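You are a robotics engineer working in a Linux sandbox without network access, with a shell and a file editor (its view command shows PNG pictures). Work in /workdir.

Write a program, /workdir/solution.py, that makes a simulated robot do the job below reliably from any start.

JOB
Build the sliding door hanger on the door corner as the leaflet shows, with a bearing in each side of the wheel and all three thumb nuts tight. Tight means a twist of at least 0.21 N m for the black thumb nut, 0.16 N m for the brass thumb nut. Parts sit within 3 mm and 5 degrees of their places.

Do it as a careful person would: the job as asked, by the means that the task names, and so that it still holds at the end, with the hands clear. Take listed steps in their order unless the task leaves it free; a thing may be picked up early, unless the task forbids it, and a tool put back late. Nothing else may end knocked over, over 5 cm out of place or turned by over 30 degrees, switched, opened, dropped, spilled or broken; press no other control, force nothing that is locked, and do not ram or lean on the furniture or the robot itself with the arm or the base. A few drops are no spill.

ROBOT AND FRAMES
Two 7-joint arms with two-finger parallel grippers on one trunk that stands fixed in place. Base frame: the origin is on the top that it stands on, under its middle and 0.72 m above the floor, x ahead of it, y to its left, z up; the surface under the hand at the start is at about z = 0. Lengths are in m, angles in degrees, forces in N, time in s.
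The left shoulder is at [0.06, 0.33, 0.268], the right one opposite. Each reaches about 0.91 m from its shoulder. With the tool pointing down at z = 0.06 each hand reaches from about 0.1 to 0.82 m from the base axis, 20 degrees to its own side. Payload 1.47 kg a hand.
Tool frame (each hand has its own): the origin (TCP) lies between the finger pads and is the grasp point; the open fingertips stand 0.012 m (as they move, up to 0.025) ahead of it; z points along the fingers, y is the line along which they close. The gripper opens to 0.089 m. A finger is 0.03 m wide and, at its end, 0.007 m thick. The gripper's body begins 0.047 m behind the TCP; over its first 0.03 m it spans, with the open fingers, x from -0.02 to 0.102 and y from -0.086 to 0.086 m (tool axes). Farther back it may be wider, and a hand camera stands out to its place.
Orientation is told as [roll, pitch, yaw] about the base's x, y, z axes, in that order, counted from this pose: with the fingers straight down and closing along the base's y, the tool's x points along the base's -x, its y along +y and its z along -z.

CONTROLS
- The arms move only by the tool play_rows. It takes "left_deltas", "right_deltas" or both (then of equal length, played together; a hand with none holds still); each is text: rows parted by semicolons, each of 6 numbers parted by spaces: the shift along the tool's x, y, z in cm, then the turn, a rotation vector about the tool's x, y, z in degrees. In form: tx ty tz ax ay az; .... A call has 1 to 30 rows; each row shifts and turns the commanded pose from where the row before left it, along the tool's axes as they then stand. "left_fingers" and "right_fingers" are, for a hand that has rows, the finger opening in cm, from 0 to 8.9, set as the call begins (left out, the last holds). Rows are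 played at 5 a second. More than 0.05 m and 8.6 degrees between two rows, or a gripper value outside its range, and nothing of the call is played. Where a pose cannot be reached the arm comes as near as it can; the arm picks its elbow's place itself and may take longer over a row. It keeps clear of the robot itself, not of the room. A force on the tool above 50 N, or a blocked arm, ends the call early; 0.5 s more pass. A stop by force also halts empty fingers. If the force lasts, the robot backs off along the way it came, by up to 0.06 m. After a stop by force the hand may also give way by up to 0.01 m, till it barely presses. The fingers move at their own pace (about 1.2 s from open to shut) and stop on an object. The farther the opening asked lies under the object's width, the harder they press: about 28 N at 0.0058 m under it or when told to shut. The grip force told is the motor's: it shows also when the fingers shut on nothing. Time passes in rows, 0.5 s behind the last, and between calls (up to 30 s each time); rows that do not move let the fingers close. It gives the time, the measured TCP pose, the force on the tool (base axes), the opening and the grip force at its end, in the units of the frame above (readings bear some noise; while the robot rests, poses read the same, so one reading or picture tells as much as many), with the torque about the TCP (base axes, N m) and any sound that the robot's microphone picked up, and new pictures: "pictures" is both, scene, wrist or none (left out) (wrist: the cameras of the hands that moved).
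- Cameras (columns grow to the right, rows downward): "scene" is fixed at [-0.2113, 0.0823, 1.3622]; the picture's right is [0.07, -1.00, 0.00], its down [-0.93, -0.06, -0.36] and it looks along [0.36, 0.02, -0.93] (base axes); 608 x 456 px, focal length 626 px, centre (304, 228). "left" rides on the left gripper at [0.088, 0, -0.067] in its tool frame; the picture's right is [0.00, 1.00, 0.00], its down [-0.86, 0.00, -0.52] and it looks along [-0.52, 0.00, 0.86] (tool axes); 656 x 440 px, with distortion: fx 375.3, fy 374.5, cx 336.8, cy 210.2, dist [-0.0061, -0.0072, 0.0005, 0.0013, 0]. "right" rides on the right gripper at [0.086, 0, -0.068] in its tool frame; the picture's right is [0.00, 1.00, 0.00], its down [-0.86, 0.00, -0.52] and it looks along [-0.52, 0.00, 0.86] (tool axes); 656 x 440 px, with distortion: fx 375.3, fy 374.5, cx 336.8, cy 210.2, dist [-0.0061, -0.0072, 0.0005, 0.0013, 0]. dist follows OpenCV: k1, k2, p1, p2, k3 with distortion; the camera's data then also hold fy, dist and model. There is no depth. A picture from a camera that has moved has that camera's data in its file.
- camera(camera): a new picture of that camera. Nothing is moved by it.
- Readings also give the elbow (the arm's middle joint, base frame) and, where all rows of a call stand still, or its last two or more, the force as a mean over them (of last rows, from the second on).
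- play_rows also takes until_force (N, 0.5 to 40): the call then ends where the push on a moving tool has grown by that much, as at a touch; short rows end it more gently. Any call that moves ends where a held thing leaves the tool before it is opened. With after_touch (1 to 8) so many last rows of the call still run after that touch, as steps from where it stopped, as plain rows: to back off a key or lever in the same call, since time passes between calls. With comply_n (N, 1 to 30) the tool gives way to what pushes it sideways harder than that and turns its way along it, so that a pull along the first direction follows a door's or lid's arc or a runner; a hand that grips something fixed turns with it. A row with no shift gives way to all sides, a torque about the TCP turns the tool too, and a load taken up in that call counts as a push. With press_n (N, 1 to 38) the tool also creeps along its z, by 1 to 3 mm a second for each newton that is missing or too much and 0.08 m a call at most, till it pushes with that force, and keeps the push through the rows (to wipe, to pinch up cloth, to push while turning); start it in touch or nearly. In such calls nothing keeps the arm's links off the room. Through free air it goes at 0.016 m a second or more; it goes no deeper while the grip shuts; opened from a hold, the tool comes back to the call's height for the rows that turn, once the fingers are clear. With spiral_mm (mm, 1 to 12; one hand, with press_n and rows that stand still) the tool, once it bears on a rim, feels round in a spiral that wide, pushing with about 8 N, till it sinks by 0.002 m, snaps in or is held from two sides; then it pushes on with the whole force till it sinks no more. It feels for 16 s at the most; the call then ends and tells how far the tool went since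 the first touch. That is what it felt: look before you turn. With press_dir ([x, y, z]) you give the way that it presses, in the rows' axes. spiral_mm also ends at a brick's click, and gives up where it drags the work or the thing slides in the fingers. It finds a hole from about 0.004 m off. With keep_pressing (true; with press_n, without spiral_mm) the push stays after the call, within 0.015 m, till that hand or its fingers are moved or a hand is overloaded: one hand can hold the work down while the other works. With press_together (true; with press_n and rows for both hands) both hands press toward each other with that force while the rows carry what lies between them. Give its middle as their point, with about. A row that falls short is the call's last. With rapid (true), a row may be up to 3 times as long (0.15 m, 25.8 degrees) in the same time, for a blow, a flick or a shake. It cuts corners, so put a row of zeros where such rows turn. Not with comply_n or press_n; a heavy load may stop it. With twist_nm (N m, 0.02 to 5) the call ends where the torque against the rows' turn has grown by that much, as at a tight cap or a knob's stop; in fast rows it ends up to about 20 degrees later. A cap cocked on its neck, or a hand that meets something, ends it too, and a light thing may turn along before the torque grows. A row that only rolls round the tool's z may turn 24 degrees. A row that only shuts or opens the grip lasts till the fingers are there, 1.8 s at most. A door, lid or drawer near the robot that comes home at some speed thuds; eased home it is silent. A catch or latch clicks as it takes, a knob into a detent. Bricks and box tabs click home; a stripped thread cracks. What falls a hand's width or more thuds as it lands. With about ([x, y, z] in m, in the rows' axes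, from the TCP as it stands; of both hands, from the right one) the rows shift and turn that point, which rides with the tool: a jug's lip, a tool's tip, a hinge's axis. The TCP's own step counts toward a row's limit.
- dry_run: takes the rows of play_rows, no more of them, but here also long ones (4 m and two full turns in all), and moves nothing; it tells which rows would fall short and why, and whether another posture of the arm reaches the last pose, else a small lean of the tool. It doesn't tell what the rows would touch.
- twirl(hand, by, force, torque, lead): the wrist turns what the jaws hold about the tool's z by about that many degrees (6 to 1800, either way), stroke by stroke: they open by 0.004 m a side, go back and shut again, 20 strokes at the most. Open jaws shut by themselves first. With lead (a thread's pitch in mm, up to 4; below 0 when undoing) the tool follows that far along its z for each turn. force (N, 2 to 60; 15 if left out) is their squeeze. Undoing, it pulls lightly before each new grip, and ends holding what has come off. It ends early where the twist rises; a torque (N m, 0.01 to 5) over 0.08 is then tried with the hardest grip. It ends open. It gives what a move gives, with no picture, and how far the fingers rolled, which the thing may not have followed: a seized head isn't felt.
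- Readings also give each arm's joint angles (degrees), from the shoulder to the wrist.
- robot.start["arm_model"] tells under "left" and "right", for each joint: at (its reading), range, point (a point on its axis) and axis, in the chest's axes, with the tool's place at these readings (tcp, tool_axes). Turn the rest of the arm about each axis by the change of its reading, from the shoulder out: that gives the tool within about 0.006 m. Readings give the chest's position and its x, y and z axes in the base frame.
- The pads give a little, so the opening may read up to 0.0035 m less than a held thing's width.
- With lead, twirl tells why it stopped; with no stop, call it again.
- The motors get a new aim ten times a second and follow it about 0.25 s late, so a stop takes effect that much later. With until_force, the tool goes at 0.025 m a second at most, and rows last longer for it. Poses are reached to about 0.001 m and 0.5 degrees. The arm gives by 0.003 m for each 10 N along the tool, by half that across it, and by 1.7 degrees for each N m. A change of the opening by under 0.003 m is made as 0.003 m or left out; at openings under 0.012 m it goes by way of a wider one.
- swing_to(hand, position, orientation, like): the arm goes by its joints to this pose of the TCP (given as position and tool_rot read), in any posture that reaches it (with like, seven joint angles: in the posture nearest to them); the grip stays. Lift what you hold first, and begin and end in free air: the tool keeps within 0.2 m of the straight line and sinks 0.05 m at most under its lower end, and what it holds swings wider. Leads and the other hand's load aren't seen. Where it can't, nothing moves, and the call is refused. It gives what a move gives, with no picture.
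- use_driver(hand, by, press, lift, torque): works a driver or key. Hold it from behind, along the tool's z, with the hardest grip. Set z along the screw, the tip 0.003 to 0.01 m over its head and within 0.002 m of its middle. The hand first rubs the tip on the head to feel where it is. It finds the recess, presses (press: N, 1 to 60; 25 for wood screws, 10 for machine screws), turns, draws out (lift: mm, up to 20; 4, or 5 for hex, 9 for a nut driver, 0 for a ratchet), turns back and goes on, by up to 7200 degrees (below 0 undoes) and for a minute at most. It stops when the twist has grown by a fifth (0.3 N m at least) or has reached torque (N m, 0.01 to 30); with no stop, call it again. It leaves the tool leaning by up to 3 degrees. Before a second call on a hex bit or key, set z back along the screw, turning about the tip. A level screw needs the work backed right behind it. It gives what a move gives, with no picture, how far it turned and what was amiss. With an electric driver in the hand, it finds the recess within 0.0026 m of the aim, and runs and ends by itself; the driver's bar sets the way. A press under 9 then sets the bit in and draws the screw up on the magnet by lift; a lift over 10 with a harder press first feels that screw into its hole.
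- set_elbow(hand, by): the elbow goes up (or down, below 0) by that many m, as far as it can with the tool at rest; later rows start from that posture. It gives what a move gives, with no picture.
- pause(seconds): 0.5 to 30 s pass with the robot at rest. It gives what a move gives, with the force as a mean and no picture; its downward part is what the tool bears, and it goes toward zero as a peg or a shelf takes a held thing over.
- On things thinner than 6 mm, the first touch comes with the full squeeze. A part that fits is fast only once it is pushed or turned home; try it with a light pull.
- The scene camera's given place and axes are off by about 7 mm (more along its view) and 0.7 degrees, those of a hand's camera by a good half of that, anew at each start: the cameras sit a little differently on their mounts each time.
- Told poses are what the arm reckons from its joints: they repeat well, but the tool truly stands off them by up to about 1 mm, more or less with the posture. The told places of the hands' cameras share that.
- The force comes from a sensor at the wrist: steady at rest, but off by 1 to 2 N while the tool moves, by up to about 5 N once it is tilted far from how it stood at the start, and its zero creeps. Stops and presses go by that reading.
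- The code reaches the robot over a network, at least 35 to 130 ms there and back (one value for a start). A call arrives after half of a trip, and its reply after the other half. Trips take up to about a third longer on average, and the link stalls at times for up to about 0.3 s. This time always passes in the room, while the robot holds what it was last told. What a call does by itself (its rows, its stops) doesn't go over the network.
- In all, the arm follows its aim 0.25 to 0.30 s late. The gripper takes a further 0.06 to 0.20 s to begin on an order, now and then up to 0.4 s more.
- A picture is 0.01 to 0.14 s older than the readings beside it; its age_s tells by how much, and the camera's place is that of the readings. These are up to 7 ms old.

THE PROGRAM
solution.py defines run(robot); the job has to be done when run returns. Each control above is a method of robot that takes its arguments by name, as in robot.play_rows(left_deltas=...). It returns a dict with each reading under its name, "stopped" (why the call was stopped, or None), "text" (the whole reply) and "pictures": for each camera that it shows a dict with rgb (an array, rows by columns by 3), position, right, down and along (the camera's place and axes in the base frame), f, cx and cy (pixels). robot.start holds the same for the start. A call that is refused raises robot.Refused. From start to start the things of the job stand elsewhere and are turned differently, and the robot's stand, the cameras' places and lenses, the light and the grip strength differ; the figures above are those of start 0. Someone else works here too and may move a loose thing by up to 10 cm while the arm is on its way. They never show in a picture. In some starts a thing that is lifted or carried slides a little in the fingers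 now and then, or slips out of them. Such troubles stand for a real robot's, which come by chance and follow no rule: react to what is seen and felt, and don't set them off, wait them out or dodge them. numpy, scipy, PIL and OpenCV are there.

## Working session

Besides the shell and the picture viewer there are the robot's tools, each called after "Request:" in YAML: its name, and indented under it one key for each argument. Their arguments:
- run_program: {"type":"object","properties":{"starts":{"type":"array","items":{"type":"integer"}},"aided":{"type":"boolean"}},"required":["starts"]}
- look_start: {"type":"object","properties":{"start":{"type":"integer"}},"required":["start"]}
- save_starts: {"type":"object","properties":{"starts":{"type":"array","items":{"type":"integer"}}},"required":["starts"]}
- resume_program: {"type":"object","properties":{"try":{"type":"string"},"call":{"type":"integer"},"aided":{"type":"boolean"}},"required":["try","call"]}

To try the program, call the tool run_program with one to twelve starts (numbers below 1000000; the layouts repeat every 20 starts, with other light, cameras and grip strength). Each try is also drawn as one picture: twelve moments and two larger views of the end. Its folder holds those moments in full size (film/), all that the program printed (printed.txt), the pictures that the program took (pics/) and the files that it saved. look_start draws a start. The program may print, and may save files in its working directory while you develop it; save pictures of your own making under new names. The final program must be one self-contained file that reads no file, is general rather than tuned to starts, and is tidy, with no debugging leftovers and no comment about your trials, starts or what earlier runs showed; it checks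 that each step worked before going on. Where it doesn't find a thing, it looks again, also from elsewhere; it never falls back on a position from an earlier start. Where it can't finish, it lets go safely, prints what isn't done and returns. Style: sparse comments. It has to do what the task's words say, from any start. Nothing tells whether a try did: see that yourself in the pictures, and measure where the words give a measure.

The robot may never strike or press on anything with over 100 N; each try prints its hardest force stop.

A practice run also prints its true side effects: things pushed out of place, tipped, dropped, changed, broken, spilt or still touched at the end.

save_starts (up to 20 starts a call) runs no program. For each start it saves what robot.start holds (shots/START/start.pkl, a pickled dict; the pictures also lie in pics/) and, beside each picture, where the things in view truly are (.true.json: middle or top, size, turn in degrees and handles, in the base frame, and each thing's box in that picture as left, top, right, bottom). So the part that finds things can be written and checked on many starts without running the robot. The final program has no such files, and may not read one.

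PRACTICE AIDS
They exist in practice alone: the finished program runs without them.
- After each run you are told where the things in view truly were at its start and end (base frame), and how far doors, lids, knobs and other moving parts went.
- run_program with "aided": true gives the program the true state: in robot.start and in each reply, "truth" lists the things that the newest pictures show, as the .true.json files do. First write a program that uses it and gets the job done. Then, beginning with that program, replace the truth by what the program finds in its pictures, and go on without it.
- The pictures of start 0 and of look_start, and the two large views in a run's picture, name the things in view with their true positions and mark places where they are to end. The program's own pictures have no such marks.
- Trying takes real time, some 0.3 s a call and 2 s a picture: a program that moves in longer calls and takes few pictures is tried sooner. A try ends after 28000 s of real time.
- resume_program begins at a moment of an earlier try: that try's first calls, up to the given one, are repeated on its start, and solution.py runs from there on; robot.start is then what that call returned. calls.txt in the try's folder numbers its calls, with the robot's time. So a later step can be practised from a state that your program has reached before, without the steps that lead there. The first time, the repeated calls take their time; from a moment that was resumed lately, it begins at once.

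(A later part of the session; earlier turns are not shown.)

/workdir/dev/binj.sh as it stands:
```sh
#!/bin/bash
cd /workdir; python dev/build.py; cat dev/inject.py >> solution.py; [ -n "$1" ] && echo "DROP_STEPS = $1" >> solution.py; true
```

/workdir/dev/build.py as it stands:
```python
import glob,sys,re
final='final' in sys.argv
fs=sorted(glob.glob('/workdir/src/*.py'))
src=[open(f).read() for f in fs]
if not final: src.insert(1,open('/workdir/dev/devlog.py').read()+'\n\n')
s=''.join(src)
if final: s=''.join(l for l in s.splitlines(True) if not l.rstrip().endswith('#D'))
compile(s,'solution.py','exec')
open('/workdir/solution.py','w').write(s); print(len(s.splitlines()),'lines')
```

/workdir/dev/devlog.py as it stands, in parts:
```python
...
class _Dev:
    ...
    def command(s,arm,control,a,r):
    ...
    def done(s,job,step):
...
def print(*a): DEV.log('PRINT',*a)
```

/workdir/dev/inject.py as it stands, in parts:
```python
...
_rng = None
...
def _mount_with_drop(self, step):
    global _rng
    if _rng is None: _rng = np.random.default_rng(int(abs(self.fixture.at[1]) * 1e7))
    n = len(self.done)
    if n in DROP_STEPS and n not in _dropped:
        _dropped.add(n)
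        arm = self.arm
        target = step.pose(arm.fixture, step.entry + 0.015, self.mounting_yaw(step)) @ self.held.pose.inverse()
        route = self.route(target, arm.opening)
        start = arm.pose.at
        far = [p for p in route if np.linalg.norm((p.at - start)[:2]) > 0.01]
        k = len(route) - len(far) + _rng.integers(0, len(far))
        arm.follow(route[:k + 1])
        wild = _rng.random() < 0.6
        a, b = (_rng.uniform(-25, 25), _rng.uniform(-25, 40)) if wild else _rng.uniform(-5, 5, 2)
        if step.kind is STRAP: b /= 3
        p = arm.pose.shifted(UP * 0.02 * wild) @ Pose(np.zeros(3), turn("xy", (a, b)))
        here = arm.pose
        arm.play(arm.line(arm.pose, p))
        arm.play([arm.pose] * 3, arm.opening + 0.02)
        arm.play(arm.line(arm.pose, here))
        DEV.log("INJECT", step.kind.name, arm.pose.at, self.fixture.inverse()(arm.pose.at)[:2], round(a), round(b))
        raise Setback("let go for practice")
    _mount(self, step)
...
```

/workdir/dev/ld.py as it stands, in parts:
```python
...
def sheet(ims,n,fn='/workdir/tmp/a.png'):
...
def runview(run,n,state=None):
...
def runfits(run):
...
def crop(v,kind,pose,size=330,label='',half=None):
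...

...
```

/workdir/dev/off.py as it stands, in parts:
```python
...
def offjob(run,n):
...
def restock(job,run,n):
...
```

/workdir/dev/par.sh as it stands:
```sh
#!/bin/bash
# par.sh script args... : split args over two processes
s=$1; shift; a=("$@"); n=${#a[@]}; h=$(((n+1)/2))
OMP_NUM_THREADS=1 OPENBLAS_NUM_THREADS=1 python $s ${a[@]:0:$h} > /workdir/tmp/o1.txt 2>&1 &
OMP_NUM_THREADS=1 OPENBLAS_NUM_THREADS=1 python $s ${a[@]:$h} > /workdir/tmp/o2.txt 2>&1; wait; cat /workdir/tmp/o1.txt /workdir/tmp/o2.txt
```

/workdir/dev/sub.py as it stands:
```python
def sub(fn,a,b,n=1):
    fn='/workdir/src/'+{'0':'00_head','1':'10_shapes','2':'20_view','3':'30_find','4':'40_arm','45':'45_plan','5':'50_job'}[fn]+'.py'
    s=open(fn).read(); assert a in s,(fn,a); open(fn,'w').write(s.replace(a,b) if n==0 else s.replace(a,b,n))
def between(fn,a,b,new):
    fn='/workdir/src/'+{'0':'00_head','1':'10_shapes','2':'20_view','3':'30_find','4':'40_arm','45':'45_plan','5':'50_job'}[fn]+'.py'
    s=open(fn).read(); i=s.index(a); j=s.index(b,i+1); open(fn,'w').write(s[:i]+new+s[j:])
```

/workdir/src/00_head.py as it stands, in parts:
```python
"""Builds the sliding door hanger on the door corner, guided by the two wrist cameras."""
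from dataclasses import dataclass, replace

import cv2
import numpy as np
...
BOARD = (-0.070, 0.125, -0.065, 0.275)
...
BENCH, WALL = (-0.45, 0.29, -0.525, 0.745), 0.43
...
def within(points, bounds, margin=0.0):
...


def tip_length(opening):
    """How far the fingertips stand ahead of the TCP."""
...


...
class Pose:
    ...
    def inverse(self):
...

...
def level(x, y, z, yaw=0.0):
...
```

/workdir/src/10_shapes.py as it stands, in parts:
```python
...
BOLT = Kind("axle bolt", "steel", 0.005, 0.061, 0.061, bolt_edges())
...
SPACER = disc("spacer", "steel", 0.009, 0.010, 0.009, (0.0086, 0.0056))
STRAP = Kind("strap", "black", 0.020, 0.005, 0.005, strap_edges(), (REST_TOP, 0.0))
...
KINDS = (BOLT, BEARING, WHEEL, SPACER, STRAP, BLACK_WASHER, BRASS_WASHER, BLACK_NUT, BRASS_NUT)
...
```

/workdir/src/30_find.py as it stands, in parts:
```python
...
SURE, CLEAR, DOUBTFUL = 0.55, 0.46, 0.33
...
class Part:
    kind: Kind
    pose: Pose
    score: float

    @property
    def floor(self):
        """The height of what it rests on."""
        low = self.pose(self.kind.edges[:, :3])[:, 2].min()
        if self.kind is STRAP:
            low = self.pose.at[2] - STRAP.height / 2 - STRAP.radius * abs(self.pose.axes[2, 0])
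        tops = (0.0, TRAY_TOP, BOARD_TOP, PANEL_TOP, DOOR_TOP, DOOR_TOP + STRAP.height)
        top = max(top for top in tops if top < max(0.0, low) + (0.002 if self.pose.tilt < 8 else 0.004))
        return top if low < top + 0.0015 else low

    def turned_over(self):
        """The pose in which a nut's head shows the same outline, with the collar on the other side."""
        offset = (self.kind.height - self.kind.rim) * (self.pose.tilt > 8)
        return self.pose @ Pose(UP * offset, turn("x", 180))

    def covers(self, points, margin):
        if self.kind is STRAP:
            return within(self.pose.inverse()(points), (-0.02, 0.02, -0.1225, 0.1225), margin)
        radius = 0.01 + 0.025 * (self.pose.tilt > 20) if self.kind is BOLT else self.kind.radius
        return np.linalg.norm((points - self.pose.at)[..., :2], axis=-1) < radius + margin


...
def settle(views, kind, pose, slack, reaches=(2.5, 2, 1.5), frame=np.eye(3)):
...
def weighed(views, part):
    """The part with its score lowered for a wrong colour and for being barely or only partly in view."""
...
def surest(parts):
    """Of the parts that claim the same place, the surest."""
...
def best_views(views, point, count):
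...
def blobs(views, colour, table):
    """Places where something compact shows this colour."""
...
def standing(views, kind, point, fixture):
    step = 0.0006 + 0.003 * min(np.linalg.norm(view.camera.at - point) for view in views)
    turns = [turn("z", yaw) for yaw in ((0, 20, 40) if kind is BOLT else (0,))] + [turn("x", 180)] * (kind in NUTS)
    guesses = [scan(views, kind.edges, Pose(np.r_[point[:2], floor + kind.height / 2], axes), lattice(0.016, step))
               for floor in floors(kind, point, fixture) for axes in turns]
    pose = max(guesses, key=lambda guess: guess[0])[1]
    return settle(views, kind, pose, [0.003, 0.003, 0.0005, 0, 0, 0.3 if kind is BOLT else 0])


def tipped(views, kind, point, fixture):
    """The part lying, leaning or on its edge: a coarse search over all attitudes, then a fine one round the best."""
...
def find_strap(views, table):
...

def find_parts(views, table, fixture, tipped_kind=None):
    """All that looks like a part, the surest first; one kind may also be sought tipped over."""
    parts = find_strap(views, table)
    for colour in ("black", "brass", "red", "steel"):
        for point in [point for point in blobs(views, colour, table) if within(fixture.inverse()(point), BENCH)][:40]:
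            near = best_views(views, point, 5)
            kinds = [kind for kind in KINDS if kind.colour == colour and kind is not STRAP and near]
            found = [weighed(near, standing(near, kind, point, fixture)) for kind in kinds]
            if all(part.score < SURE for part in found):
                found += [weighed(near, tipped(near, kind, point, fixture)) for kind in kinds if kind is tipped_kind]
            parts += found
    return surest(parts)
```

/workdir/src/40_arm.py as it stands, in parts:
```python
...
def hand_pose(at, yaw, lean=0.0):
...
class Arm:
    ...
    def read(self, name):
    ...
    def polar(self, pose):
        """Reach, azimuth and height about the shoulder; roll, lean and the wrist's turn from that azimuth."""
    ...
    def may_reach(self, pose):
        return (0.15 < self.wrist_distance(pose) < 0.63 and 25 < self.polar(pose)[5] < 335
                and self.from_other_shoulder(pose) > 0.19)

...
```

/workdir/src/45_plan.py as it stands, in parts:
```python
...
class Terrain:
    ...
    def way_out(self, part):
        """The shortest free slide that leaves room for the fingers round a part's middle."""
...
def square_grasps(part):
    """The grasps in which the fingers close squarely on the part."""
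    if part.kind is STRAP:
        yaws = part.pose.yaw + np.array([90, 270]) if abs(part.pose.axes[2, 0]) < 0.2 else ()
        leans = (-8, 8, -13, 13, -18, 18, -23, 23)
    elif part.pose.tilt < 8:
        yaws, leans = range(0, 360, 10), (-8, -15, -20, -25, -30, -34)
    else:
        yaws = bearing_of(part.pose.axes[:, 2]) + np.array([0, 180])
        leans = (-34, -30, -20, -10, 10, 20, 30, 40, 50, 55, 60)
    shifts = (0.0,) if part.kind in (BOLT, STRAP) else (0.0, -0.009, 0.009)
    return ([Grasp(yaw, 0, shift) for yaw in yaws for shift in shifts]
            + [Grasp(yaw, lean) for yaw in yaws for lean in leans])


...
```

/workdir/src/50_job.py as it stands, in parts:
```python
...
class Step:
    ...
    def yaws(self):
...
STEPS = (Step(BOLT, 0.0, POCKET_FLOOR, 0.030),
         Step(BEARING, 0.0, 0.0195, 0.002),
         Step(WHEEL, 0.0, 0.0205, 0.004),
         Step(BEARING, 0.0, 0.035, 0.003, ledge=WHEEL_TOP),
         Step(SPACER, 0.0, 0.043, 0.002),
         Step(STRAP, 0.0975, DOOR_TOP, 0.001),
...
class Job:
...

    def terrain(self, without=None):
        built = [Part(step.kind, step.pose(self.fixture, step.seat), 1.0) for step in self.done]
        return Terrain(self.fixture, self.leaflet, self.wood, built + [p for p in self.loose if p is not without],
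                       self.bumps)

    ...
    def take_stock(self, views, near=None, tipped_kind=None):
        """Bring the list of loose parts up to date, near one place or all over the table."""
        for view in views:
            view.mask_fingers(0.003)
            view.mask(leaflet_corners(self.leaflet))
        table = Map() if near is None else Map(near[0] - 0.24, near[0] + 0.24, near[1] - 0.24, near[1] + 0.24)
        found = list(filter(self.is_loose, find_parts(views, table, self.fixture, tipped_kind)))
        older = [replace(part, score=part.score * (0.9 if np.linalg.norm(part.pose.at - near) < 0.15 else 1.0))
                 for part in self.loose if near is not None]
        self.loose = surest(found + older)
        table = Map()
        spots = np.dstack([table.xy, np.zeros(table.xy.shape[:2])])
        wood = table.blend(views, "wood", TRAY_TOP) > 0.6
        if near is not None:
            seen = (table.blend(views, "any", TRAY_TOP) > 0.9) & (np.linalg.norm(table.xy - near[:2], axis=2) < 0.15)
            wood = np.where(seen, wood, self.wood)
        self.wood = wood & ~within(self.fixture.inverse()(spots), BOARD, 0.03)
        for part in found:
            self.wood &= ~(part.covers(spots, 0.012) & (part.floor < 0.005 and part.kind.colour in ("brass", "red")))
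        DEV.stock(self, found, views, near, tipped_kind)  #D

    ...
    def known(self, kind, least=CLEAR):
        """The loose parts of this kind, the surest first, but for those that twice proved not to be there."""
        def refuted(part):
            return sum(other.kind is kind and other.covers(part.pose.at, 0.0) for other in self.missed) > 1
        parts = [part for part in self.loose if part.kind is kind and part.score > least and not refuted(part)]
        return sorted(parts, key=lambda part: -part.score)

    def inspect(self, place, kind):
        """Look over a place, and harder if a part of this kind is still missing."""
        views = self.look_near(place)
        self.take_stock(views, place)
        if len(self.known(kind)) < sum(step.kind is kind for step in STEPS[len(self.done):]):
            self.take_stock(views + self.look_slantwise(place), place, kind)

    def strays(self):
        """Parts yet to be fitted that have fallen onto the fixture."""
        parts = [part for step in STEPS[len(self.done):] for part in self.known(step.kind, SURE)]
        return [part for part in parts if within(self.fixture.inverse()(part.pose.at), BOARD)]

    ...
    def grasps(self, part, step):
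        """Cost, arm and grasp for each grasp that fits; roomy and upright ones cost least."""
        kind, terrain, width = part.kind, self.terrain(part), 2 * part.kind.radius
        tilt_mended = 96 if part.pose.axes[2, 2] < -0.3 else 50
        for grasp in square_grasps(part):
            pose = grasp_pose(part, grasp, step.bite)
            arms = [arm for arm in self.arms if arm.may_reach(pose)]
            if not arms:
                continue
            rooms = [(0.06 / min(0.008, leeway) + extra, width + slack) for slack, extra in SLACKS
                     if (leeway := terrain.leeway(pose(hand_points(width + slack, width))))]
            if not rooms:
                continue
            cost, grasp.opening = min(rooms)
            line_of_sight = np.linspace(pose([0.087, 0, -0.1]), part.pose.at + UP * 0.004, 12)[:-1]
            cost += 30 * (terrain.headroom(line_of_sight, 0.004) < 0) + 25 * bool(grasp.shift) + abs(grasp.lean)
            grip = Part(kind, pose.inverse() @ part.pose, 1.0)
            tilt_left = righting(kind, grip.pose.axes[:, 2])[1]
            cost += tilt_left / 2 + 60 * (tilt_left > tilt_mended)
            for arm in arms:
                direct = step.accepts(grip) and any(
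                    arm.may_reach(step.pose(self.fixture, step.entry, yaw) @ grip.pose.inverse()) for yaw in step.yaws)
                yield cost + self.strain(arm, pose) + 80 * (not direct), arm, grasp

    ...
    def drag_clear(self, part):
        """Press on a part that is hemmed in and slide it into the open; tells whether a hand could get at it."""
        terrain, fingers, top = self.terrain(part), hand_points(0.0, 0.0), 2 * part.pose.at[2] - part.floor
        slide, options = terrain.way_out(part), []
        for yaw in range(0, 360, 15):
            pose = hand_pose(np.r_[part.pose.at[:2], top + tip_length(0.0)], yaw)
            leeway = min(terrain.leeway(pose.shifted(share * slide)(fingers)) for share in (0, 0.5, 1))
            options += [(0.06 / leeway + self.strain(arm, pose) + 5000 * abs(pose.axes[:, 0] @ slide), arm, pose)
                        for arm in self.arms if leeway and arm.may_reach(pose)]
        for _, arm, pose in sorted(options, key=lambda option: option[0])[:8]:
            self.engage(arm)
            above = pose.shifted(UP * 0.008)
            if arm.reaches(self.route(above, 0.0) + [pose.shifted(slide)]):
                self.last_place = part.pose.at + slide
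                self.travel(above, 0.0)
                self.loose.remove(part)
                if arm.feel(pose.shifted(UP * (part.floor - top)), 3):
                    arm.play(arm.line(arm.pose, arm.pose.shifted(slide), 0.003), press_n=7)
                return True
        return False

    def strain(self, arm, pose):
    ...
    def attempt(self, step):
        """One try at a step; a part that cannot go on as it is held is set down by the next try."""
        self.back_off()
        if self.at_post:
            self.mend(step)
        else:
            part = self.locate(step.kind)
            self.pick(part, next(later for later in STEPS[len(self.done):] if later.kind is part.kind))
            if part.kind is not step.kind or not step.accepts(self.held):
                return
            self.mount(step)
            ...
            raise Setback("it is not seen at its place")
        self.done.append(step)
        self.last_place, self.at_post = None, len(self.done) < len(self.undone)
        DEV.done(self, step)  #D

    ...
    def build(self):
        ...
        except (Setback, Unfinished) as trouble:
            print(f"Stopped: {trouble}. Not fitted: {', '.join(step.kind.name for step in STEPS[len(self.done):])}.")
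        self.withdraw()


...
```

```bash
cd /workdir; python - <<'E'
exec(open('/workdir/dev/ld.py').read())
run='034_start204'; ims=[]
for n,tag,kind,seen,exp in runfits(run):
    if n in (259,261,271,273): 
        v=runview(run,n); ims.append(crop(v,kind,seen,label=str(n),half=70))
sheet(ims,4)
E
awk '$1>=220 && $1<=240' runs/034_start204/log.txt | grep -E "stock|SETB" | cut -c1-400;  awk '$1>=301' runs/034_start204/log.txt | grep -E "stock|SETB|PRINT" | cut -c1-200
```

```text
220 410 SETBACK black washer stopped in row 12 (left hand): the held thing left the tool; the commanded pose is now the measured one
232 433 SETBACK black washer it is not seen at its place
238 441 stock [('brass thumb nut', [0.259, 0.289, 0.006], 0, 0.73), ('black thumb nut', [0.187, 0.336, 0.006], 0, 0.62), ('black washer', [0.415, 0.15, 0.055], 0, 0.52)]
301 536 stock [('black washer', [0.415, 0.15, 0.059], 16, 0.76), ('brass thumb nut', [0.259, 0.288, 0.006], 0, 0.76), ('black thumb nut', [0.186, 0.336, 0.006], 0, 0.75), ('spacer', [0.401, -0.091, 0.
307 557 stock [('strap', [0.4, 0.059, 0.056], 3, 0.44)]
328 583 stock [('black washer', [0.415, 0.15, 0.058], 16, 0.68), ('strap', [0.4, 0.059, 0.056], 1, 0.46)]
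374 663 stock [('brass thumb nut', [0.259, 0.288, 0.006], 0, 0.83), ('black thumb nut', [0.295, 0.474, 0.006], 0, 0.79), ('black thumb nut', [0.186, 0.337, 0.006], 0, 0.79), ('black washer', [0.415, 0
380 695 stock [('black washer', [0.414, 0.152, 0.055], 0, 0.46), ('brass thumb nut', [0.267, 0.276, 0.018], 0, 0.36)]
401 720 stock [('brass thumb nut', [0.26, 0.288, 0.006], 0, 0.73), ('black washer', [0.415, 0.151, 0.058], 16, 0.72), ('strap', [0.399, 0.057, 0.056], 0, 0.44)]
486 889 stock [('brass thumb nut', [0.259, 0.288, 0.007], 0, 0.81), ('black thumb nut', [0.186, 0.336, 0.006], 0, 0.8), ('black thumb nut', [0.294, 0.474, 0.006], 0, 0.78), ('black washer', [0.415, 0.
486 889 PRINT Stopped: no black washer was found. Not fitted: black washer, black thumb nut, black thumb nut, brass thumb nut.
```

View /workdir/tmp/a.png

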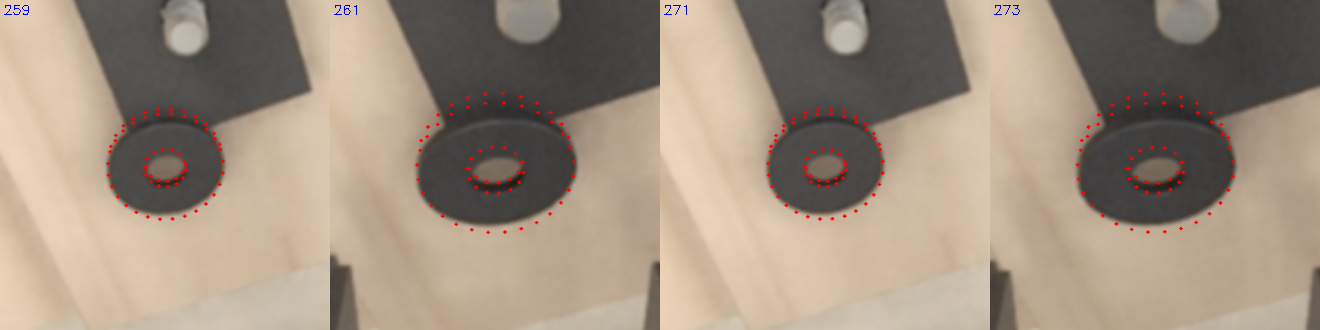

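```bash
cd /workdir; cat > tmp/e.py <<'E'
exec(open('/workdir/dev/sub.py').read())
sub('3','''    return settle(views, kind, pose, [0.003, 0.003, 0.0005, 0, 0, 0.3 if kind is BOLT else 0])
''','''    flat = settle(views, kind, pose, [0.003, 0.003, 0.0005, 0, 0, 0.3 if kind is BOLT else 0])
    if flat.score < 0.4:
        return flat
    leaning = settle(views, kind, flat.pose, [0.003] * 3 + [0.2, 0.2, 0], (4, 4, 3, 2.5, 2, 1.5))
    return leaning if leaning.pose.tilt > 8 and leaning.score > flat.score + 0.08 else flat
''')
s=open('/workdir/src/30_find.py').read()
i=s.index('def find_parts(')
open('/workdir/src/30_find.py','w').write(s[:i]+'''def find_parts(views, table, fixture, wanted, tipped_kind=None):
    """All that looks like a part of the wanted kinds, the surest first; one kind may also be sought tipped over."""
    parts = find_strap(views, table) if STRAP in wanted else []
    for colour in ("black", "brass", "red", "steel"):
        kinds = [kind for kind in KINDS if kind in wanted and kind.colour == colour and kind is not STRAP]
        points = [point for point in blobs(views, colour, table) if within(fixture.inverse()(point), BENCH)]
        for point in points[:40]:
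            if near := best_views(views, point, 5):
                found = [weighed(near, standing(near, kind, point, fixture)) for kind in kinds]
                if tipped_kind in kinds and all(part.score < SURE for part in found):
                    found.append(weighed(near, tipped(near, tipped_kind, point, fixture)))
                parts += found
    return parts


''')
sub('3',', the surest first; one kind','; one kind')
sub('5','''        found = list(filter(self.is_loose, find_parts(views, table, self.fixture, tipped_kind)))
''','''        found = surest(filter(self.is_loose, find_parts(views, table, self.fixture, self.to_fit, tipped_kind)))
''')
sub('5','''    def terrain(self, without=None):''','''    @property
    def to_fit(self):
        return [step.kind for step in STEPS[len(self.done):]]

    def terrain(self, without=None):''')
sub('5','''            return sum(other.kind is kind and other.covers(part.pose.at, 0.0) for other in self.missed) > 1
''','''            return sum(other.kind is kind and other.covers(part.pose.at, 0.0)
                       and abs(other.pose.axes[:, 2] @ part.pose.axes[:, 2]) > 0.99 for other in self.missed) > 1
''')
sub('5','< sum(step.kind is kind for step in STEPS[len(self.done):]):','< self.to_fit.count(kind):')
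sub('5','[part for step in STEPS[len(self.done):] for part in self.known(step.kind, SURE)]','[part for kind in self.to_fit for part in self.known(kind, SURE)]')
sub('5',"', '.join(step.kind.name for step in STEPS[len(self.done):])","', '.join(kind.name for kind in self.to_fit)")
sub('5','''        self.done.append(step)
''','''        self.done.append(step)
        self.loose = [part for part in self.loose if part.kind in self.to_fit]
''')
# grasp coverage
sub('45','yaws, leans = range(0, 360, 10), (-8','yaws, leans = range(0, 360, 5), (-8')
sub('45','(0.0, -0.009, 0.009)','(0.0, -0.008, 0.008, -0.0115, 0.0115)')
sub('45','for yaw in yaws for lean in leans])','for yaw in yaws[::1 + (len(yaws) > 2)] for lean in leans])')
sub('5','+ 25 * bool(grasp.shift)','+ 400000 * grasp.shift ** 2')
sub('4','25 < self.polar(pose)[5] < 335','16 < self.polar(pose)[5] < 344')
sub('5','''        for yaw in range(0, 360, 15):
            pose = hand_pose(np.r_[part.pose.at[:2], top + tip_length(0.0)], yaw)
''','''        for yaw, shift in product(range(0, 360, 10), (0.0, -0.007, 0.007)):
            pose = hand_pose(np.r_[part.pose.at[:2], top + tip_length(0.0)], yaw) @ level(shift, 0, 0)
''')
sub('5','''            options += [(0.06 / leeway + self.strain(arm, pose) + 5000 * abs(pose.axes[:, 0] @ slide), arm, pose)
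''','''            cost = 3000 * abs(shift) + 5000 * abs(pose.axes[:, 0] @ slide)
            options += [(cost + 0.06 / leeway + self.strain(arm, pose), arm, pose)
''')
sub('0','from dataclasses import dataclass, replace\n','from dataclasses import dataclass, replace\nfrom itertools import product\n')
E
python tmp/e.py; cat > tmp/w.py <<'E'
exec(open('/workdir/dev/off.py').read())
job=offjob('034_start197',4)
p=job.known(SPACER)[0]; T=job.terrain(p); t=time.time()
o=sorted(job.grasps(p,STEPS[4]),key=lambda o:o[0]); print(time.time()-t,[(round(c),a.side,g) for c,a,g in o[:4]],len(o))
print(T.way_out(p))
for n in (238,268,280):
    job=offjob('034_start204',8); job.loose=[]; restock(job,'034_start204',n)
    print(n,[(p.kind.name,p.pose.at*1e3,round(p.pose.tilt),round(p.score,2)) for p in job.loose])
E
python tmp/w.py; grep -n "find_parts" tmp/t5.py tmp/k.py dev/*.py
```

```text
0.825232982635498 [(69, 'right', Grasp(yaw=355, lean=0, shift=-0.008, opening=0.032)), (99, 'right', Grasp(yaw=350, lean=0, shift=-0.008, opening=0.032)), (117, 'right', Grasp(yaw=355, lean=0, shift=-0.0115, opening=0.022)), (136, 'right', Grasp(yaw=350, lean=0, shift=-0.0115, opening=0.024999999999999998))] 4
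[-0.03 -0.12  0.  ]
238 [('black washer', array([414.61, 150.48,  57.9 ]), 17, np.float64(0.78)), ('brass thumb nut', array([259.11, 289.12,   5.72]), 0, np.float64(0.73)), ('black thumb nut', array([186.56, 336.5 ,   5.93]), 0, np.float64(0.62))]
268 [('black washer', array([414.55, 150.48,  58.  ]), 17, np.float64(0.72)), ('brass thumb nut', array([259.24, 288.37,   6.35]), 0, np.float64(0.65)), ('black thumb nut', array([186.48, 336.19,   5.95]), 0, np.float64(0.59))]
280 [('black washer', array([414.39, 150.33,  58.04]), 16, np.float64(0.73)), ('brass thumb nut', array([259.01, 288.4 ,   6.04]), 0, np.float64(0.72)), ('black thumb nut', array([186.06, 336.4 ,   5.94]), 0, np.float64(0.57))]
tmp/t5.py:3:    vs,f,L=prep(s); t0=time.time(); P=find_parts(vs,Map(),f)
tmp/k.py:9:P=find_parts(vs,Map() if near is None else Map(near[0]-.24,near[0]+.24,near[1]-.24,near[1]+.24),fx,tk and KN[tk])
```

```bash
cd /workdir; cat > tmp/e.py <<'E'
exec(open('/workdir/dev/sub.py').read())
sub('3','''                parts += found
    return parts
''','''                parts += found
    return surest(parts)
''')
sub('3','of the wanted kinds; one kind','of the wanted kinds, the surest first; one kind')
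sub('5','found = surest(filter(self.is_loose,','found = list(filter(self.is_loose,')
E
python tmp/e.py; sed -i 's/find_parts(vs,Map(),f)/find_parts(vs,Map(),f,KINDS)/' tmp/t5.py; sed -i 's/,fx,tk and KN\[tk\])/,fx,KINDS,tk and KN[tk])/' tmp/k.py
cat > tmp/kf.py <<'E'
exec(open('/workdir/dev/off.py').read())
import os
for run in sys.argv[1:]:
    for f in sorted(glob.glob('/workdir/runs/%s/k*.pkl'%run)):
        ns,near,tk,done=pickle.load(open(f,'rb')); n=int(f[-8:-4])
        if done<3 or len(ns)>14: continue
        job=offjob(run,done); job.loose=[]; restock(job,run,n)
        on=[(p.kind.name,np.round(job.fixture.inverse()(p.pose.at)*1e3).astype(int).tolist(),round(p.pose.tilt),round(float(p.score),2)) for p in job.loose if within(job.fixture.inverse()(p.pose.at),BOARD) or p.score<0.5 or p.pose.tilt>5]
        if on: print(run[4:],n,done,tk,on,flush=True)
E
(timeout 560 python tmp/kf.py 034_start195 034_start196 034_start191 033_start188 033_start181 > tmp/o1.txt 2>&1 &  timeout 560 python tmp/kf.py 029_start165 033_start186 033_start182 030_start170 > tmp/o2.txt 2>&1; wait); cat tmp/o1.txt tmp/o2.txt | cut -c1-260
```

```text
start195 210 3 bearing [('bearing', [-18, -107, 13], 90, 0.61)]
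start195 499 11 brass thumb nut [('brass thumb nut', [-79, 87, 16], 58, 0.69)]
start195 548 11 brass thumb nut [('brass thumb nut', [-78, 86, 17], 59, 0.71)]
start191 355 10 black thumb nut [('black thumb nut', [-72, 554, 14], 89, 0.62)]
start186 198 3 None [('spacer', [101, -246, 17], 0, 0.47)]
start170 383 4 None [('spacer', [37, -42, 23], 0, 0.8)]
start170 426 5 None [('strap', [-117, 98, 1], 5, 0.62)]
start170 466 6 None [('brass washer', [46, 205, 55], 0, 0.71)]
start170 517 6 brass washer [('brass washer', [21, 35, 20], 0, 0.53)]
```

```bash
cd /workdir; timeout 570 dev/par.sh tmp/t5.py $(seq 100 119) 2>&1 | cut -c1-230
```

```text
100  axlb 69(3.6) beab 72 beab 71 blan 74 blan 52 blaw 67 blaw 65 bran 75 braw 72 whew 74 strs 74(0.3) spas 78 | F [] 0 14
101  axlb 71(-4.6) beab 76 beab 78 blan 75 blan 71 blaw 68 blaw 63 bran 71 braw 69 whew 69 strs 59(-0.4) spas 76 | F [] 0 13
102  axlb 63(0.7) beab 79 beab 76 blan MISS blan 74 blaw 69 blaw 71 bran 74 braw 80 whew 70 strs 63(0.3) spas 73 | F [] 0 14
103  axlb 63(-1.3) beab 52 beab 67 blan 84 blan 61 blaw 68 blaw 67 bran 82 braw 72 whew 63 strs 53(-0.3) spas 71 | F [('axle bolt', 33, [-0.04, 0.35, 0.04])] 1 14
104  axlb 66(0.5) beab 67 beab 76 blan 73 blan 76 blaw 58 blaw 63 bran 77 braw 68 whew 73 strs 74(-0.1) spas 80 | F [] 0 14
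105  axlb 66(0.2) beab 66 beab 70 blan 76 blan 70 blaw 72 blaw 66 bran 74 braw 81 whew 63 strs 60(-0.1) spas 74 | F [] 0 14
106  axlb 61(2.0) beab 72 beab 72 blan 77 blan 81 blaw 69 blaw 66 bran 79 braw 68 whew 69 strs 71(-0.2) spas 71 | F [] 0 14
107  axlb 59(0.6) beab 66 beab 66 blan 75 blan 78 blaw 64 blaw 64 bran 81 braw 69 whew 64 strs 73(0.4) spas 63 | F [] 0 13
108  axlb 68(0.2) beab 76 beab 74 blan 77 blan 73 blaw 66 blaw 68 bran 78 braw 70 whew 70 strs 67(0.3) spas 83 | F [] 0 14
109  axlb 72(7.7) beab 77 beab 75 blan 81 blan 80 blaw 70 blaw 67 bran 76 braw 73 whew 77 strs 77(-0.4) spas 76 | F [] 0 15
110  axlb 53(3.5) beab 76 beab 72 blan 72 blan 67 blaw 67 blaw 65 bran 80 braw 80 whew 76 strs 70(0.5) spas 78 | F [] 0 14
111  axlb 66(0.3) beab 79 beab 77 blan 73 blan 80 blaw 70 blaw 60 bran 74 braw 68 whew 75 strs 70(0.1) spas 68 | F [] 0 15
112  axlb 69(1.2) beab 75 beab 75 blan 77 blan 69 blaw 65 blaw 67 bran 67 braw 73 whew 69 strs 55(-0.4) spas 78 | F [] 0 14
113  axlb 68(0.7) beab 77 beab 71 blan 73 blan 66 blaw 71 blaw 67 bran 71 braw 71 whew 73 strs 58(0.4) spas 82 | F [] 0 14
114  axlb 55(0.1) beab 77 beab 72 blan 79 blan 80 blaw 66 blaw 63 bran 59 braw 69 whew 68 strs 49(1.0) spas 81 | F [] 0 15
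115  axlb 73(1.1) beab 75 beab 80 blan 83 blan 77 blaw 66 blaw 69 bran 85 braw 71 whew 69 strs 69(0.4) spas 83 | F [] 0 15
116  axlb 67(0.5) beab 78 beab 79 blan 80 blan 81 blaw 69 blaw 62 bran 79 braw 71 whew 74 strs 73(0.5) spas 81 | F [] 0 14
117  axlb 63(-1.3) beab 68 beab 74 blan 76 blan 77 blaw 67 blaw 65 bran 79 braw 74 whew 72 strs 76(0.2) spas 69 | F [] 0 14
118  axlb 66(-0.2) beab 80 beab 69 blan 64 blan 59 blaw 71 blaw 64 bran 66 braw 83 whew 58 strs 68(-0.1) spas 66 | F [('axle bolt', 34, [0.65, -0.59, 0.04])] 1 15
119  axlb 64(0.6) beab 75 beab 78 blan 73 blan 71 blaw 69 blaw 67 bran 59 braw 70 whew 62 strs 68(0.4) spas 81 | F [] 0 14
```

```bash
cd /workdir; python - <<'E'
s=open('dev/inject.py').read()
s=s.replace("wild = _rng.random() < 0.6","wild = _rng.random() < 0.5 and np.linalg.norm((arm.pose.at - target.at)[:2]) > 0.06")
s+='''

def _short_tighten(self, step):
    self.held = None
    self.arm.command("twirl", hand=self.arm.side, by=360, lead=step.pitch_mm, torque=0.08)
    self.short = True
Job.tighten = _short_tighten
_is_seated = Job.is_seated
def _seated(self, step):
    short, self.short = getattr(self, "short", False), False
    return short or _is_seated(self, step)
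Job.is_seated = _seated
WALL_LIMIT = 4200
'''
open('dev/inject.py','w').write(s)
E
dev/binj.sh
```

```text
1770 lines
```

Request:
run_program:
  starts: [217,224,209,215,203,207,212,218]
  aided: true

```text
start 217: the program ran to its end; ended at 1455 s after 754 calls; force stops 0; side effects: none; picture: runs/035_start217/film.png
truly, at the start (base frame, m): axle bolt middle [0.39, -0.448, 0.03], turned 140.0 degrees; ball bearing middle [0.182, -0.38, 0.004], turned -122.0 degrees; ball bearing middle [0.494, -0.294, 0.004], turned -148.0 degrees; grooved wheel middle [0.394, -0.324, 0.011], turned 122.0 degrees; steel spacer middle [0.538, -0.204, 0.005], turned -91.0 degrees; hanger strap middle [0.273, -0.158, 0.021], turned -85.0 degrees; black washer middle [0.322, 0.327, 0.024], turned -79.0 degrees; black washer middle [0.334, 0.268, 0.024], turned -79.0 degrees; brass washer middle [0.345, 0.209, 0.024], turned -79.0 degrees; black thumb nut middle [0.182, 0.121, 0.006], turned -149.0 degrees; black thumb nut middle [0.572, 0.116, 0.006], turned -8.0 degrees; brass thumb nut middle [0.389, 0.246, 0.018], turned 61.0 degrees; strap rest middle [0.273, -0.159, 0.009], turned -85.0 degrees; leaflet middle [0.669, -0.152, 0.133], turned -91.0 degrees; washer board middle [0.373, 0.275, 0.014], turned -79.0 degrees
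truly, at the end (base frame, m): axle bolt middle [0.4, -0.175, 0.044], turned -154.0 degrees; ball bearing middle [0.4, -0.175, 0.039], turned 76.0 degrees; grooved wheel middle [0.4, -0.175, 0.031], turned 120.0 degrees; steel spacer middle [0.438, -0.177, 0.027], turned 77.0 degrees; hanger strap middle [0.4, -0.078, 0.056], turned -90.0 degrees; black washer middle [0.401, -0.06, 0.06], turned 155.0 degrees; black washer middle [0.4, 0.02, 0.06], turned -139.0 degrees; brass washer middle [0.4, -0.175, 0.06], turned -41.0 degrees; black thumb nut middle [0.4, 0.02, 0.073], turned -94.0 degrees; black thumb nut middle [0.4, -0.06, 0.073], turned -82.0 degrees; brass thumb nut middle [0.4, -0.175, 0.075], turned 74.0 degrees; washer board middle [0.373, 0.275, 0.014], turned -79.0 degrees

start 224: the program ran to its end; ended at 947 s after 475 calls; force stops 0; side effects: none; picture: runs/035_start224/film.png
truly, at the start (base frame, m): axle bolt middle [0.279, -0.452, 0.03], turned -23.0 degrees; ball bearing middle [0.57, 0.048, 0.004], turned 121.0 degrees; ball bearing middle [0.43, -0.224, 0.004], turned -73.0 degrees; grooved wheel middle [0.238, -0.111, 0.011], turned 66.0 degrees; steel spacer middle [0.374, -0.368, 0.005], turned 77.0 degrees; hanger strap middle [0.219, 0.078, 0.021], turned -58.0 degrees; black washer middle [0.363, 0.41, 0.024], turned -93.0 degrees; black washer middle [0.36, 0.35, 0.024], turned -93.0 degrees; brass washer middle [0.357, 0.291, 0.024], turned -93.0 degrees; black thumb nut middle [0.295, 0.475, 0.006], turned 166.0 degrees; black thumb nut middle [0.186, 0.337, 0.006], turned -22.0 degrees; brass thumb nut middle [0.26, 0.289, 0.006], turned 9.0 degrees; washer board middle [0.4, 0.348, 0.014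], turned -93.0 degrees; strap rest middle [0.219, 0.077, 0.009], turned -58.0 degrees
truly, at the end (base frame, m): axle bolt middle [0.4, -0.075, 0.044], turned -151.0 degrees; ball bearing middle [0.57, 0.048, 0.004], turned 121.0 degrees; ball bearing middle [0.4, -0.074, 0.074], turned -94.0 degrees; grooved wheel middle [0.238, -0.111, 0.011], turned 66.0 degrees; steel spacer middle [0.374, -0.368, 0.005], turned 77.0 degrees; hanger strap middle [0.219, 0.078, 0.021], turned -58.0 degrees; black washer middle [0.363, 0.41, 0.024], turned -93.0 degrees; black washer middle [0.36, 0.35, 0.024], turned -93.0 degrees; brass washer middle [0.357, 0.291, 0.024], turned -93.0 degrees; black thumb nut middle [0.295, 0.475, 0.006], turned 166.0 degrees; black thumb nut middle [0.186, 0.337, 0.006], turned -22.0 degrees; brass thumb nut middle [0.26, 0.289, 0.006], turned 9.0 degrees; washer board middle [0.4, 0.348, 0.014], turned -93.0 degrees; tape measure middle [0.73, 0.5, 0.033], turned -101.0 degrees

start 209: the program ran to its end; ended at 1744 s after 948 calls; force stops 0; side effects: none; picture: runs/035_start209/film.png
truly, at the start (base frame, m): axle bolt middle [0.099, -0.22, 0.03], turned -177.0 degrees; ball bearing middle [0.508, -0.11, 0.004], turned 70.0 degrees; ball bearing middle [0.366, -0.274, 0.004], turned -5.0 degrees; grooved wheel middle [0.316, -0.393, 0.011], turned -106.0 degrees; steel spacer middle [0.49, -0.277, 0.005], turned -30.0 degrees; hanger strap middle [0.213, -0.064, 0.021], turned -83.0 degrees; black washer middle [0.298, 0.331, 0.024], turned -88.0 degrees; black washer middle [0.3, 0.271, 0.024], turned -88.0 degrees; brass washer middle [0.302, 0.211, 0.024], turned -88.0 degrees; black thumb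 nut middle [0.166, 0.143, 0.006], turned -172.0 degrees; black thumb nut middle [0.154, 0.349, 0.006], turned -23.0 degrees; brass thumb nut middle [0.486, 0.307, 0.006], turned 75.0 degrees; leaflet middle [0.651, 0.002, 0.133], turned -91.0 degrees; washer board middle [0.34, 0.272, 0.014], turned -88.0 degrees; strap rest middle [0.213, -0.064, 0.009], turned -83.0 degrees
truly, at the end (base frame, m): axle bolt middle [0.35, -0.125, 0.044], turned -153.0 degrees; ball bearing middle [0.35, -0.125, 0.039], turned 40.0 degrees; grooved wheel middle [0.35, -0.124, 0.031], turned -99.0 degrees; steel spacer middle [0.413, -0.197, 0.009], turned 4.0 degrees; hanger strap middle [0.35, -0.028, 0.056], turned -90.0 degrees; black washer middle [0.35, -0.011, 0.06], turned -95.0 degrees; brass washer middle [0.35, -0.125, 0.06], turned -25.0 degrees; black thumb nut middle [0.35, -0.01, 0.073], turned 111.0 degrees; black thumb nut middle [0.35, 0.07, 0.067], turned 179.0 degrees; brass thumb nut middle [0.35, -0.125, 0.075], turned 101.0 degrees; washer board middle [0.338, 0.274, 0.014], turned -89.0 degrees; tape measure middle [0.68, 0.45, 0.033], turned -101.0 degrees; spring clamp middle [0.702, -0.488, 0.012], turned -83.0 degrees

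start 215: the program ran to its end; ended at 525 s after 277 calls; force stops 0; side effects: none; picture: runs/035_start215/film.png
truly, at the start (base frame, m): axle bolt middle [0.388, -0.326, 0.03], turned 162.0 degrees; ball bearing middle [0.436, -0.364, 0.004], turned 174.0 degrees; ball bearing middle [0.279, -0.229, 0.004], turned 42.0 degrees; grooved wheel middle [0.341, -0.411, 0.011], turned 137.0 degrees; steel spacer middle [0.365, -0.24, 0.005], turned 50.0 degrees; hanger strap middle [0.168, 0.019, 0.021], turned -79.0 degrees; black washer middle [0.303, 0.369, 0.024], turned -95.0 degrees; black washer middle [0.299, 0.31, 0.024], turned -95.0 degrees; brass washer middle [0.294, 0.25, 0.024], turned -95.0 degrees; black thumb nut middle [0.36, 0.27, 0.018], turned 152.0 degrees; black thumb nut middle [0.505, 0.366, 0.006], turned 130.0 degrees; brass thumb nut middle [0.169, 0.26, 0.006], turned -49.0 degrees; leaflet middle [0.611, 0.095, 0.133], turned -80.0 degrees; washer board middle [0.338, 0.306, 0.014], turned -95.0 degrees; strap rest middle [0.168, 0.018, 0.009], turned -79.0 degrees
truly, at the end (base frame, m): axle bolt middle [0.343, -0.129, 0.045], turned 149.0 degrees; ball bearing middle [0.436, -0.364, 0.004], turned 174.0 degrees; ball bearing middle [0.279, -0.229, 0.004], turned 42.0 degrees; grooved wheel middle [0.341, -0.411, 0.011], turned 137.0 degrees; steel spacer middle [0.365, -0.24, 0.005], turned 50.0 degrees; hanger strap middle [0.168, 0.019, 0.021], turned -79.0 degrees; black washer middle [0.303, 0.369, 0.024], turned -95.0 degrees; black washer middle [0.299, 0.31, 0.024], turned -95.0 degrees; brass washer middle [0.294, 0.25, 0.024], turned -95.0 degrees; black thumb nut middle [0.36, 0.27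, 0.018], turned 152.0 degrees; black thumb nut middle [0.505, 0.366, 0.006], turned 130.0 degrees; brass thumb nut middle [0.169, 0.26, 0.006], turned -49.0 degrees; washer board middle [0.338, 0.306, 0.014], turned -95.0 degrees; tape measure middle [0.68, 0.45, 0.033], turned -101.0 degrees; spring clamp middle [0.702, -0.488, 0.012], turned -83.0 degrees

start 203: the program ran to its end; ended at 1057 s after 550 calls; force stops 0; side effects: none; picture: runs/035_start203/film.png
truly, at the start (base frame, m): axle bolt middle [0.335, -0.267, 0.03], turned 98.0 degrees; ball bearing middle [0.137, -0.007, 0.004], turned -78.0 degrees; ball bearing middle [0.491, -0.248, 0.004], turned -68.0 degrees; grooved wheel middle [0.158, -0.166, 0.011], turned 93.0 degrees; steel spacer middle [0.4, -0.414, 0.005], turned 89.0 degrees; hanger strap middle [0.271, -0.064, 0.021], turned -81.0 degrees; black washer middle [0.355, 0.369, 0.024], turned -85.0 degrees; black washer middle [0.361, 0.31, 0.024], turned -85.0 degrees; brass washer middle [0.366, 0.25, 0.024], turned -85.0 degrees; black thumb nut middle [0.18, 0.284, 0.006], turned -131.0 degrees; black thumb nut middle [0.596, 0.229, 0.006], turned 142.0 degrees; brass thumb nut middle [0.365, 0.46, 0.006], turned 43.0 degrees; washer board middle [0.4, 0.313, 0.014], turned -85.0 degrees; strap rest middle [0.271, -0.065, 0.009], turned -81.0 degrees
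truly, at the end (base frame, m): axle bolt middle [0.4, -0.075, 0.044], turned -90.0 degrees; ball bearing middle [0.274, 0.038, 0.027], turned -98.0 degrees; ball bearing middle [0.4, -0.075, 0.024], turned 156.0 degrees; grooved wheel middle [0.287, -0.165, 0.034], turned 119.0 degrees; steel spacer middle [0.4, -0.414, 0.005], turned 89.0 degrees; hanger strap middle [0.271, -0.064, 0.021], turned -81.0 degrees; black washer middle [0.355, 0.369, 0.024], turned -85.0 degrees; black washer middle [0.361, 0.31, 0.024], turned -85.0 degrees; brass washer middle [0.366, 0.25, 0.024], turned -85.0 degrees; black thumb nut middle [0.18, 0.284, 0.006], turned -131.0 degrees; black thumb nut middle [0.596, 0.229, 0.006], turned 142.0 degrees; brass thumb nut middle [0.365, 0.46, 0.006], turned 43.0 degrees; washer board middle [0.4, 0.313, 0.014], turned -85.0 degrees; tape measure middle [0.73, 0.5, 0.033], turned -101.0 degrees

start 207: the program ran to its end; ended at 1415 s after 795 calls; force stops 0; side effects: none; picture: runs/035_start207/film.png
truly, at the start (base frame, m): axle bolt middle [0.168, -0.209, 0.03], turned -109.0 degrees; ball bearing middle [0.522, -0.106, 0.004], turned 12.0 degrees; ball bearing middle [0.173, 0.102, 0.004], turned 77.0 degrees; grooved wheel middle [0.414, -0.13, 0.011], turned -163.0 degrees; steel spacer middle [0.246, 0.005, 0.005], turned -55.0 degrees; hanger strap middle [0.251, 0.165, 0.021], turned -83.0 degrees; black washer middle [0.375, 0.494, 0.024], turned -91.0 degrees; black washer middle [0.375, 0.434, 0.024], turned -91.0 degrees; brass washer middle [0.374, 0.374, 0.024], turned -91.0 degrees; black thumb nut middle [0.556, 0.334, 0.006], turned 149.0 degrees; black thumb nut middle [0.507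, 0.603, 0.006], turned 2.0 degrees; brass thumb nut middle [0.235, 0.393, 0.006], turned -16.0 degrees; washer board middle [0.415, 0.434, 0.014], turned -91.0 degrees; strap rest middle [0.251, 0.164, 0.009], turned -83.0 degrees; leaflet middle [0.711, 0.171, 0.133], turned -93.0 degrees
truly, at the end (base frame, m): axle bolt middle [0.4, 0.025, 0.044], turned -90.0 degrees; grooved wheel middle [0.4, 0.025, 0.031], turned 44.0 degrees; hanger strap middle [0.4, 0.123, 0.056], turned -90.0 degrees; black washer middle [0.4, 0.221, 0.06], turned 46.0 degrees; black washer middle [0.4, 0.141, 0.06], turned -115.0 degrees; brass washer middle [0.401, 0.026, 0.06], turned -76.0 degrees; black thumb nut middle [0.4, 0.14, 0.073], turned 103.0 degrees; black thumb nut middle [0.793, 0.439, 0.014], turned 98.0 degrees; washer board middle [0.414, 0.434, 0.014], turned -90.0 degrees; tape measure middle [0.73, 0.6, 0.033], turned -101.0 degrees; slat stand middle [0.43, -0.895, 0.012], turned 0.0 degrees

start 212: the program ran to its end; ended at 216 s after 132 calls; force stops 0; side effects: none; picture: runs/035_start212/film.png
truly, at the start (base frame, m): axle bolt middle [0.211, -0.355, 0.03], turned -74.0 degrees; ball bearing middle [0.382, -0.184, 0.004], turned 142.0 degrees; ball bearing middle [0.373, -0.258, 0.004], turned 13.0 degrees; grooved wheel middle [0.17, -0.168, 0.011], turned -161.0 degrees; hanger strap middle [0.111, 0.068, 0.021], turned -97.0 degrees; black washer middle [0.308, 0.427, 0.024], turned -91.0 degrees; black washer middle [0.306, 0.367, 0.024], turned -91.0 degrees; brass washer middle [0.305, 0.307, 0.024], turned -91.0 degrees; black thumb nut middle [0.464, 0.242, 0.006], turned 120.0 degrees; black thumb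 nut middle [0.273, 0.515, 0.006], turned -162.0 degrees; leaflet middle [0.572, -0.029, 0.133], turned -87.0 degrees; washer board middle [0.346, 0.366, 0.014], turned -91.0 degrees; strap rest middle [0.111, 0.067, 0.009], turned -97.0 degrees
truly, at the end (base frame, m): axle bolt middle [0.211, -0.355, 0.03], turned -74.0 degrees; ball bearing middle [0.382, -0.184, 0.004], turned 142.0 degrees; ball bearing middle [0.373, -0.258, 0.004], turned 13.0 degrees; grooved wheel middle [0.17, -0.168, 0.011], turned -161.0 degrees; steel spacer middle [0.245, -0.159, 0.005], turned -39.0 degrees; hanger strap middle [0.111, 0.068, 0.021], turned -97.0 degrees; brass washer middle [0.305, 0.307, 0.024], turned -91.0 degrees; black thumb nut middle [0.464, 0.242, 0.006], turned 120.0 degrees; black thumb nut middle [0.273, 0.515, 0.006], turned -162.0 degrees; washer board middle [0.346, 0.366, 0.014], turned -91.0 degrees; tape measure middle [0.63, 0.55, 0.033], turned -101.0 degrees; strap rest middle [0.111, 0.067, 0.009], turned -97.0 degrees; leaflet middle [0.572, -0.029, 0.133], turned -87.0 degrees

start 218: the program ran to its end; ended at 1104 s after 579 calls; force stops 0; side effects: none; picture: runs/035_start218/film.png
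truly, at the start (base frame, m): axle bolt middle [0.368, -0.338, 0.03], turned -106.0 degrees; ball bearing middle [0.409, -0.424, 0.004], turned 163.0 degrees; ball bearing middle [0.464, -0.498, 0.004], turned 61.0 degrees; grooved wheel middle [0.293, -0.331, 0.011], turned -133.0 degrees; black washer middle [0.257, 0.258, 0.024], turned -63.0 degrees; black washer middle [0.284, 0.205, 0.024], turned -63.0 degrees; brass washer middle [0.311, 0.151, 0.024], turned -63.0 degrees; black thumb nut middle [0.299, 0.311, 0.018], turned 74.0 degrees; black thumb nut middle [0.534, 0.166, 0.006], turned 127.0 degrees; brass thumb nut middle [0.4, 0.076, 0.006], turned -176.0 degrees; washer board middle [0.32, 0.223, 0.014], turned -63.0 degrees; leaflet middle [0.602, -0.238, 0.133], turned -102.0 degrees; strap rest middle [0.176, -0.211, 0.009], turned -82.0 degrees
truly, at the end (base frame, m): axle bolt middle [0.35, -0.225, 0.044], turned 30.0 degrees; ball bearing middle [0.35, -0.225, 0.038], turned 135.0 degrees; grooved wheel middle [0.35, -0.225, 0.031], turned -164.0 degrees; hanger strap middle [0.35, -0.128, 0.056], turned -90.0 degrees; black washer middle [0.257, 0.258, 0.024], turned -63.0 degrees; black washer middle [0.284, 0.205, 0.024], turned -63.0 degrees; brass washer middle [0.358, -0.171, 0.06], turned -35.0 degrees; black thumb nut middle [0.299, 0.311, 0.018], turned 74.0 degrees; black thumb nut middle [0.534, 0.166, 0.006], turned 127.0 degrees; brass thumb nut middle [0.4, 0.076, 0.006], turned -176.0 degrees; leaflet middle [0.602, -0.238, 0.133], turned -102.0 degrees; washer board middle [0.32, 0.223, 0.014], turned -63.0 degrees; tape measure middle [0.68, 0.35, 0.033], turned -101.0 degrees
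```

```bash
cd /workdir; dev/isum.sh 035; for d in runs/035*; do tail -40 $d/log.txt | grep -E "PRINT (Stop|The)" | cut -c1-150; done
```

```text
== 035_start203
   68 1 axle bolt 190s g195 inj g337.0s g110
   152 2 bearing real 274s g300 SLIP163 g255 gone g255 inj g-159.5s g190
   305 Stopped: no wheel 449s g100 inj <swing_to was refused: it found no way there; nothing moved>370
== 035_start207
   69 1 axle bolt 194s g230s g225 inj unseen g160.6s g220
   319 5 spacer real 36s g240 inj
   480 9 black washer 133s g-89.9 g215 inj g185 MET526 g260
   560 10 black thumb 119s g240 inj nopost g178.4s g125
   619 Stopped: no black 301s g210 inj
== 035_start209
   68 1 axle bolt 435s g250s g195 inj g-172.4 g159.7s SLIP214 g152.1s g180
   362 4 bearing real 116s g190 SLIP372 g185 inj unseen g185
   431 5 spacer real 153s g180 inj g-87.9 g190 SLIP510
   519 6 strap real 36s g276.4 inj
   582 8 black washer 36s g180 inj
   602 9 black washer 145s g165 inj g155 MET630 g225 MET644 g215 MET658 g115
   694 10 black thumb 138s g190s <thumb nut the left hand fell short of its aim>704 g205 inj g255
   760 11 black thumb 269s g100s g241.4 g195 gone g185 inj g180 flip g190s SLIP883 g220.8
== 035_start212
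   0 Stopped: the door 216s 
== 035_start215
   69 Stopped: no axle 374s g180 inj unseen
== 035_start217
   68 1 axle bolt 275s g160 inj unseen DRAG123 g120.1s g240
   194 2 bearing real 148s g235 inj g160s gone g120s g140
   284 3 wheel real 38s g180 inj
   359 5 spacer real 43s g355 inj
   382 6 strap real 36s g275.0 inj
   402 7 brass washer 142s g155 inj g270.3 g135
   485 8 black washer 117s g180 inj unseen g179.6s g120
   603 10 black thumb 134s g120 inj g181.5s g255
   664 11 black thumb 150s g100s g115 inj nopost g125
   731 12 brass thumb 58s g165 inj
== 035_start218
   69 1 axle bolt 255s g180 inj g79.5s g175
   261 4 bearing real 40s g105 inj
   282 5 spacer real 95s g160s g155 inj g175
   390 Stopped: no brass 333s g145 inj unseen
== 035_start224
   68 1 axle bolt 256s g150 inj g155.8s g180.3s g205
   192 Stopped: no axle 570s g195 inj <the axle bolt has been knocked over>218
549 1030 PRINT Stopped: no wheel was found. Not fitted: wheel, bearing, spacer, strap, brass washer, black washer, black washer, black thumb nut, blac
794 1387 PRINT Stopped: no black thumb nut was found. Not fitted: black thumb nut, brass thumb nut.
946 1736 PRINT The hanger is built and its three thumb nuts are tight.
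132 216 PRINT Stopped: the door corner was not found. Not fitted: axle bolt, bearing, wheel, bearing, spacer, strap, brass washer, black washer, black
275 488 PRINT Stopped: no axle bolt was found. Not fitted: axle bolt, bearing, wheel, bearing, spacer, strap, brass washer, black washer, black washer
752 1446 PRINT The hanger is built and its three thumb nuts are tight.
577 1086 PRINT Stopped: no brass washer was found. Not fitted: brass washer, black washer, black washer, black thumb nut, black thumb nut, brass thumb
474 939 PRINT Stopped: no axle bolt was found. Not fitted: axle bolt, bearing, wheel, bearing, spacer, strap, brass washer, black washer, black washer
```

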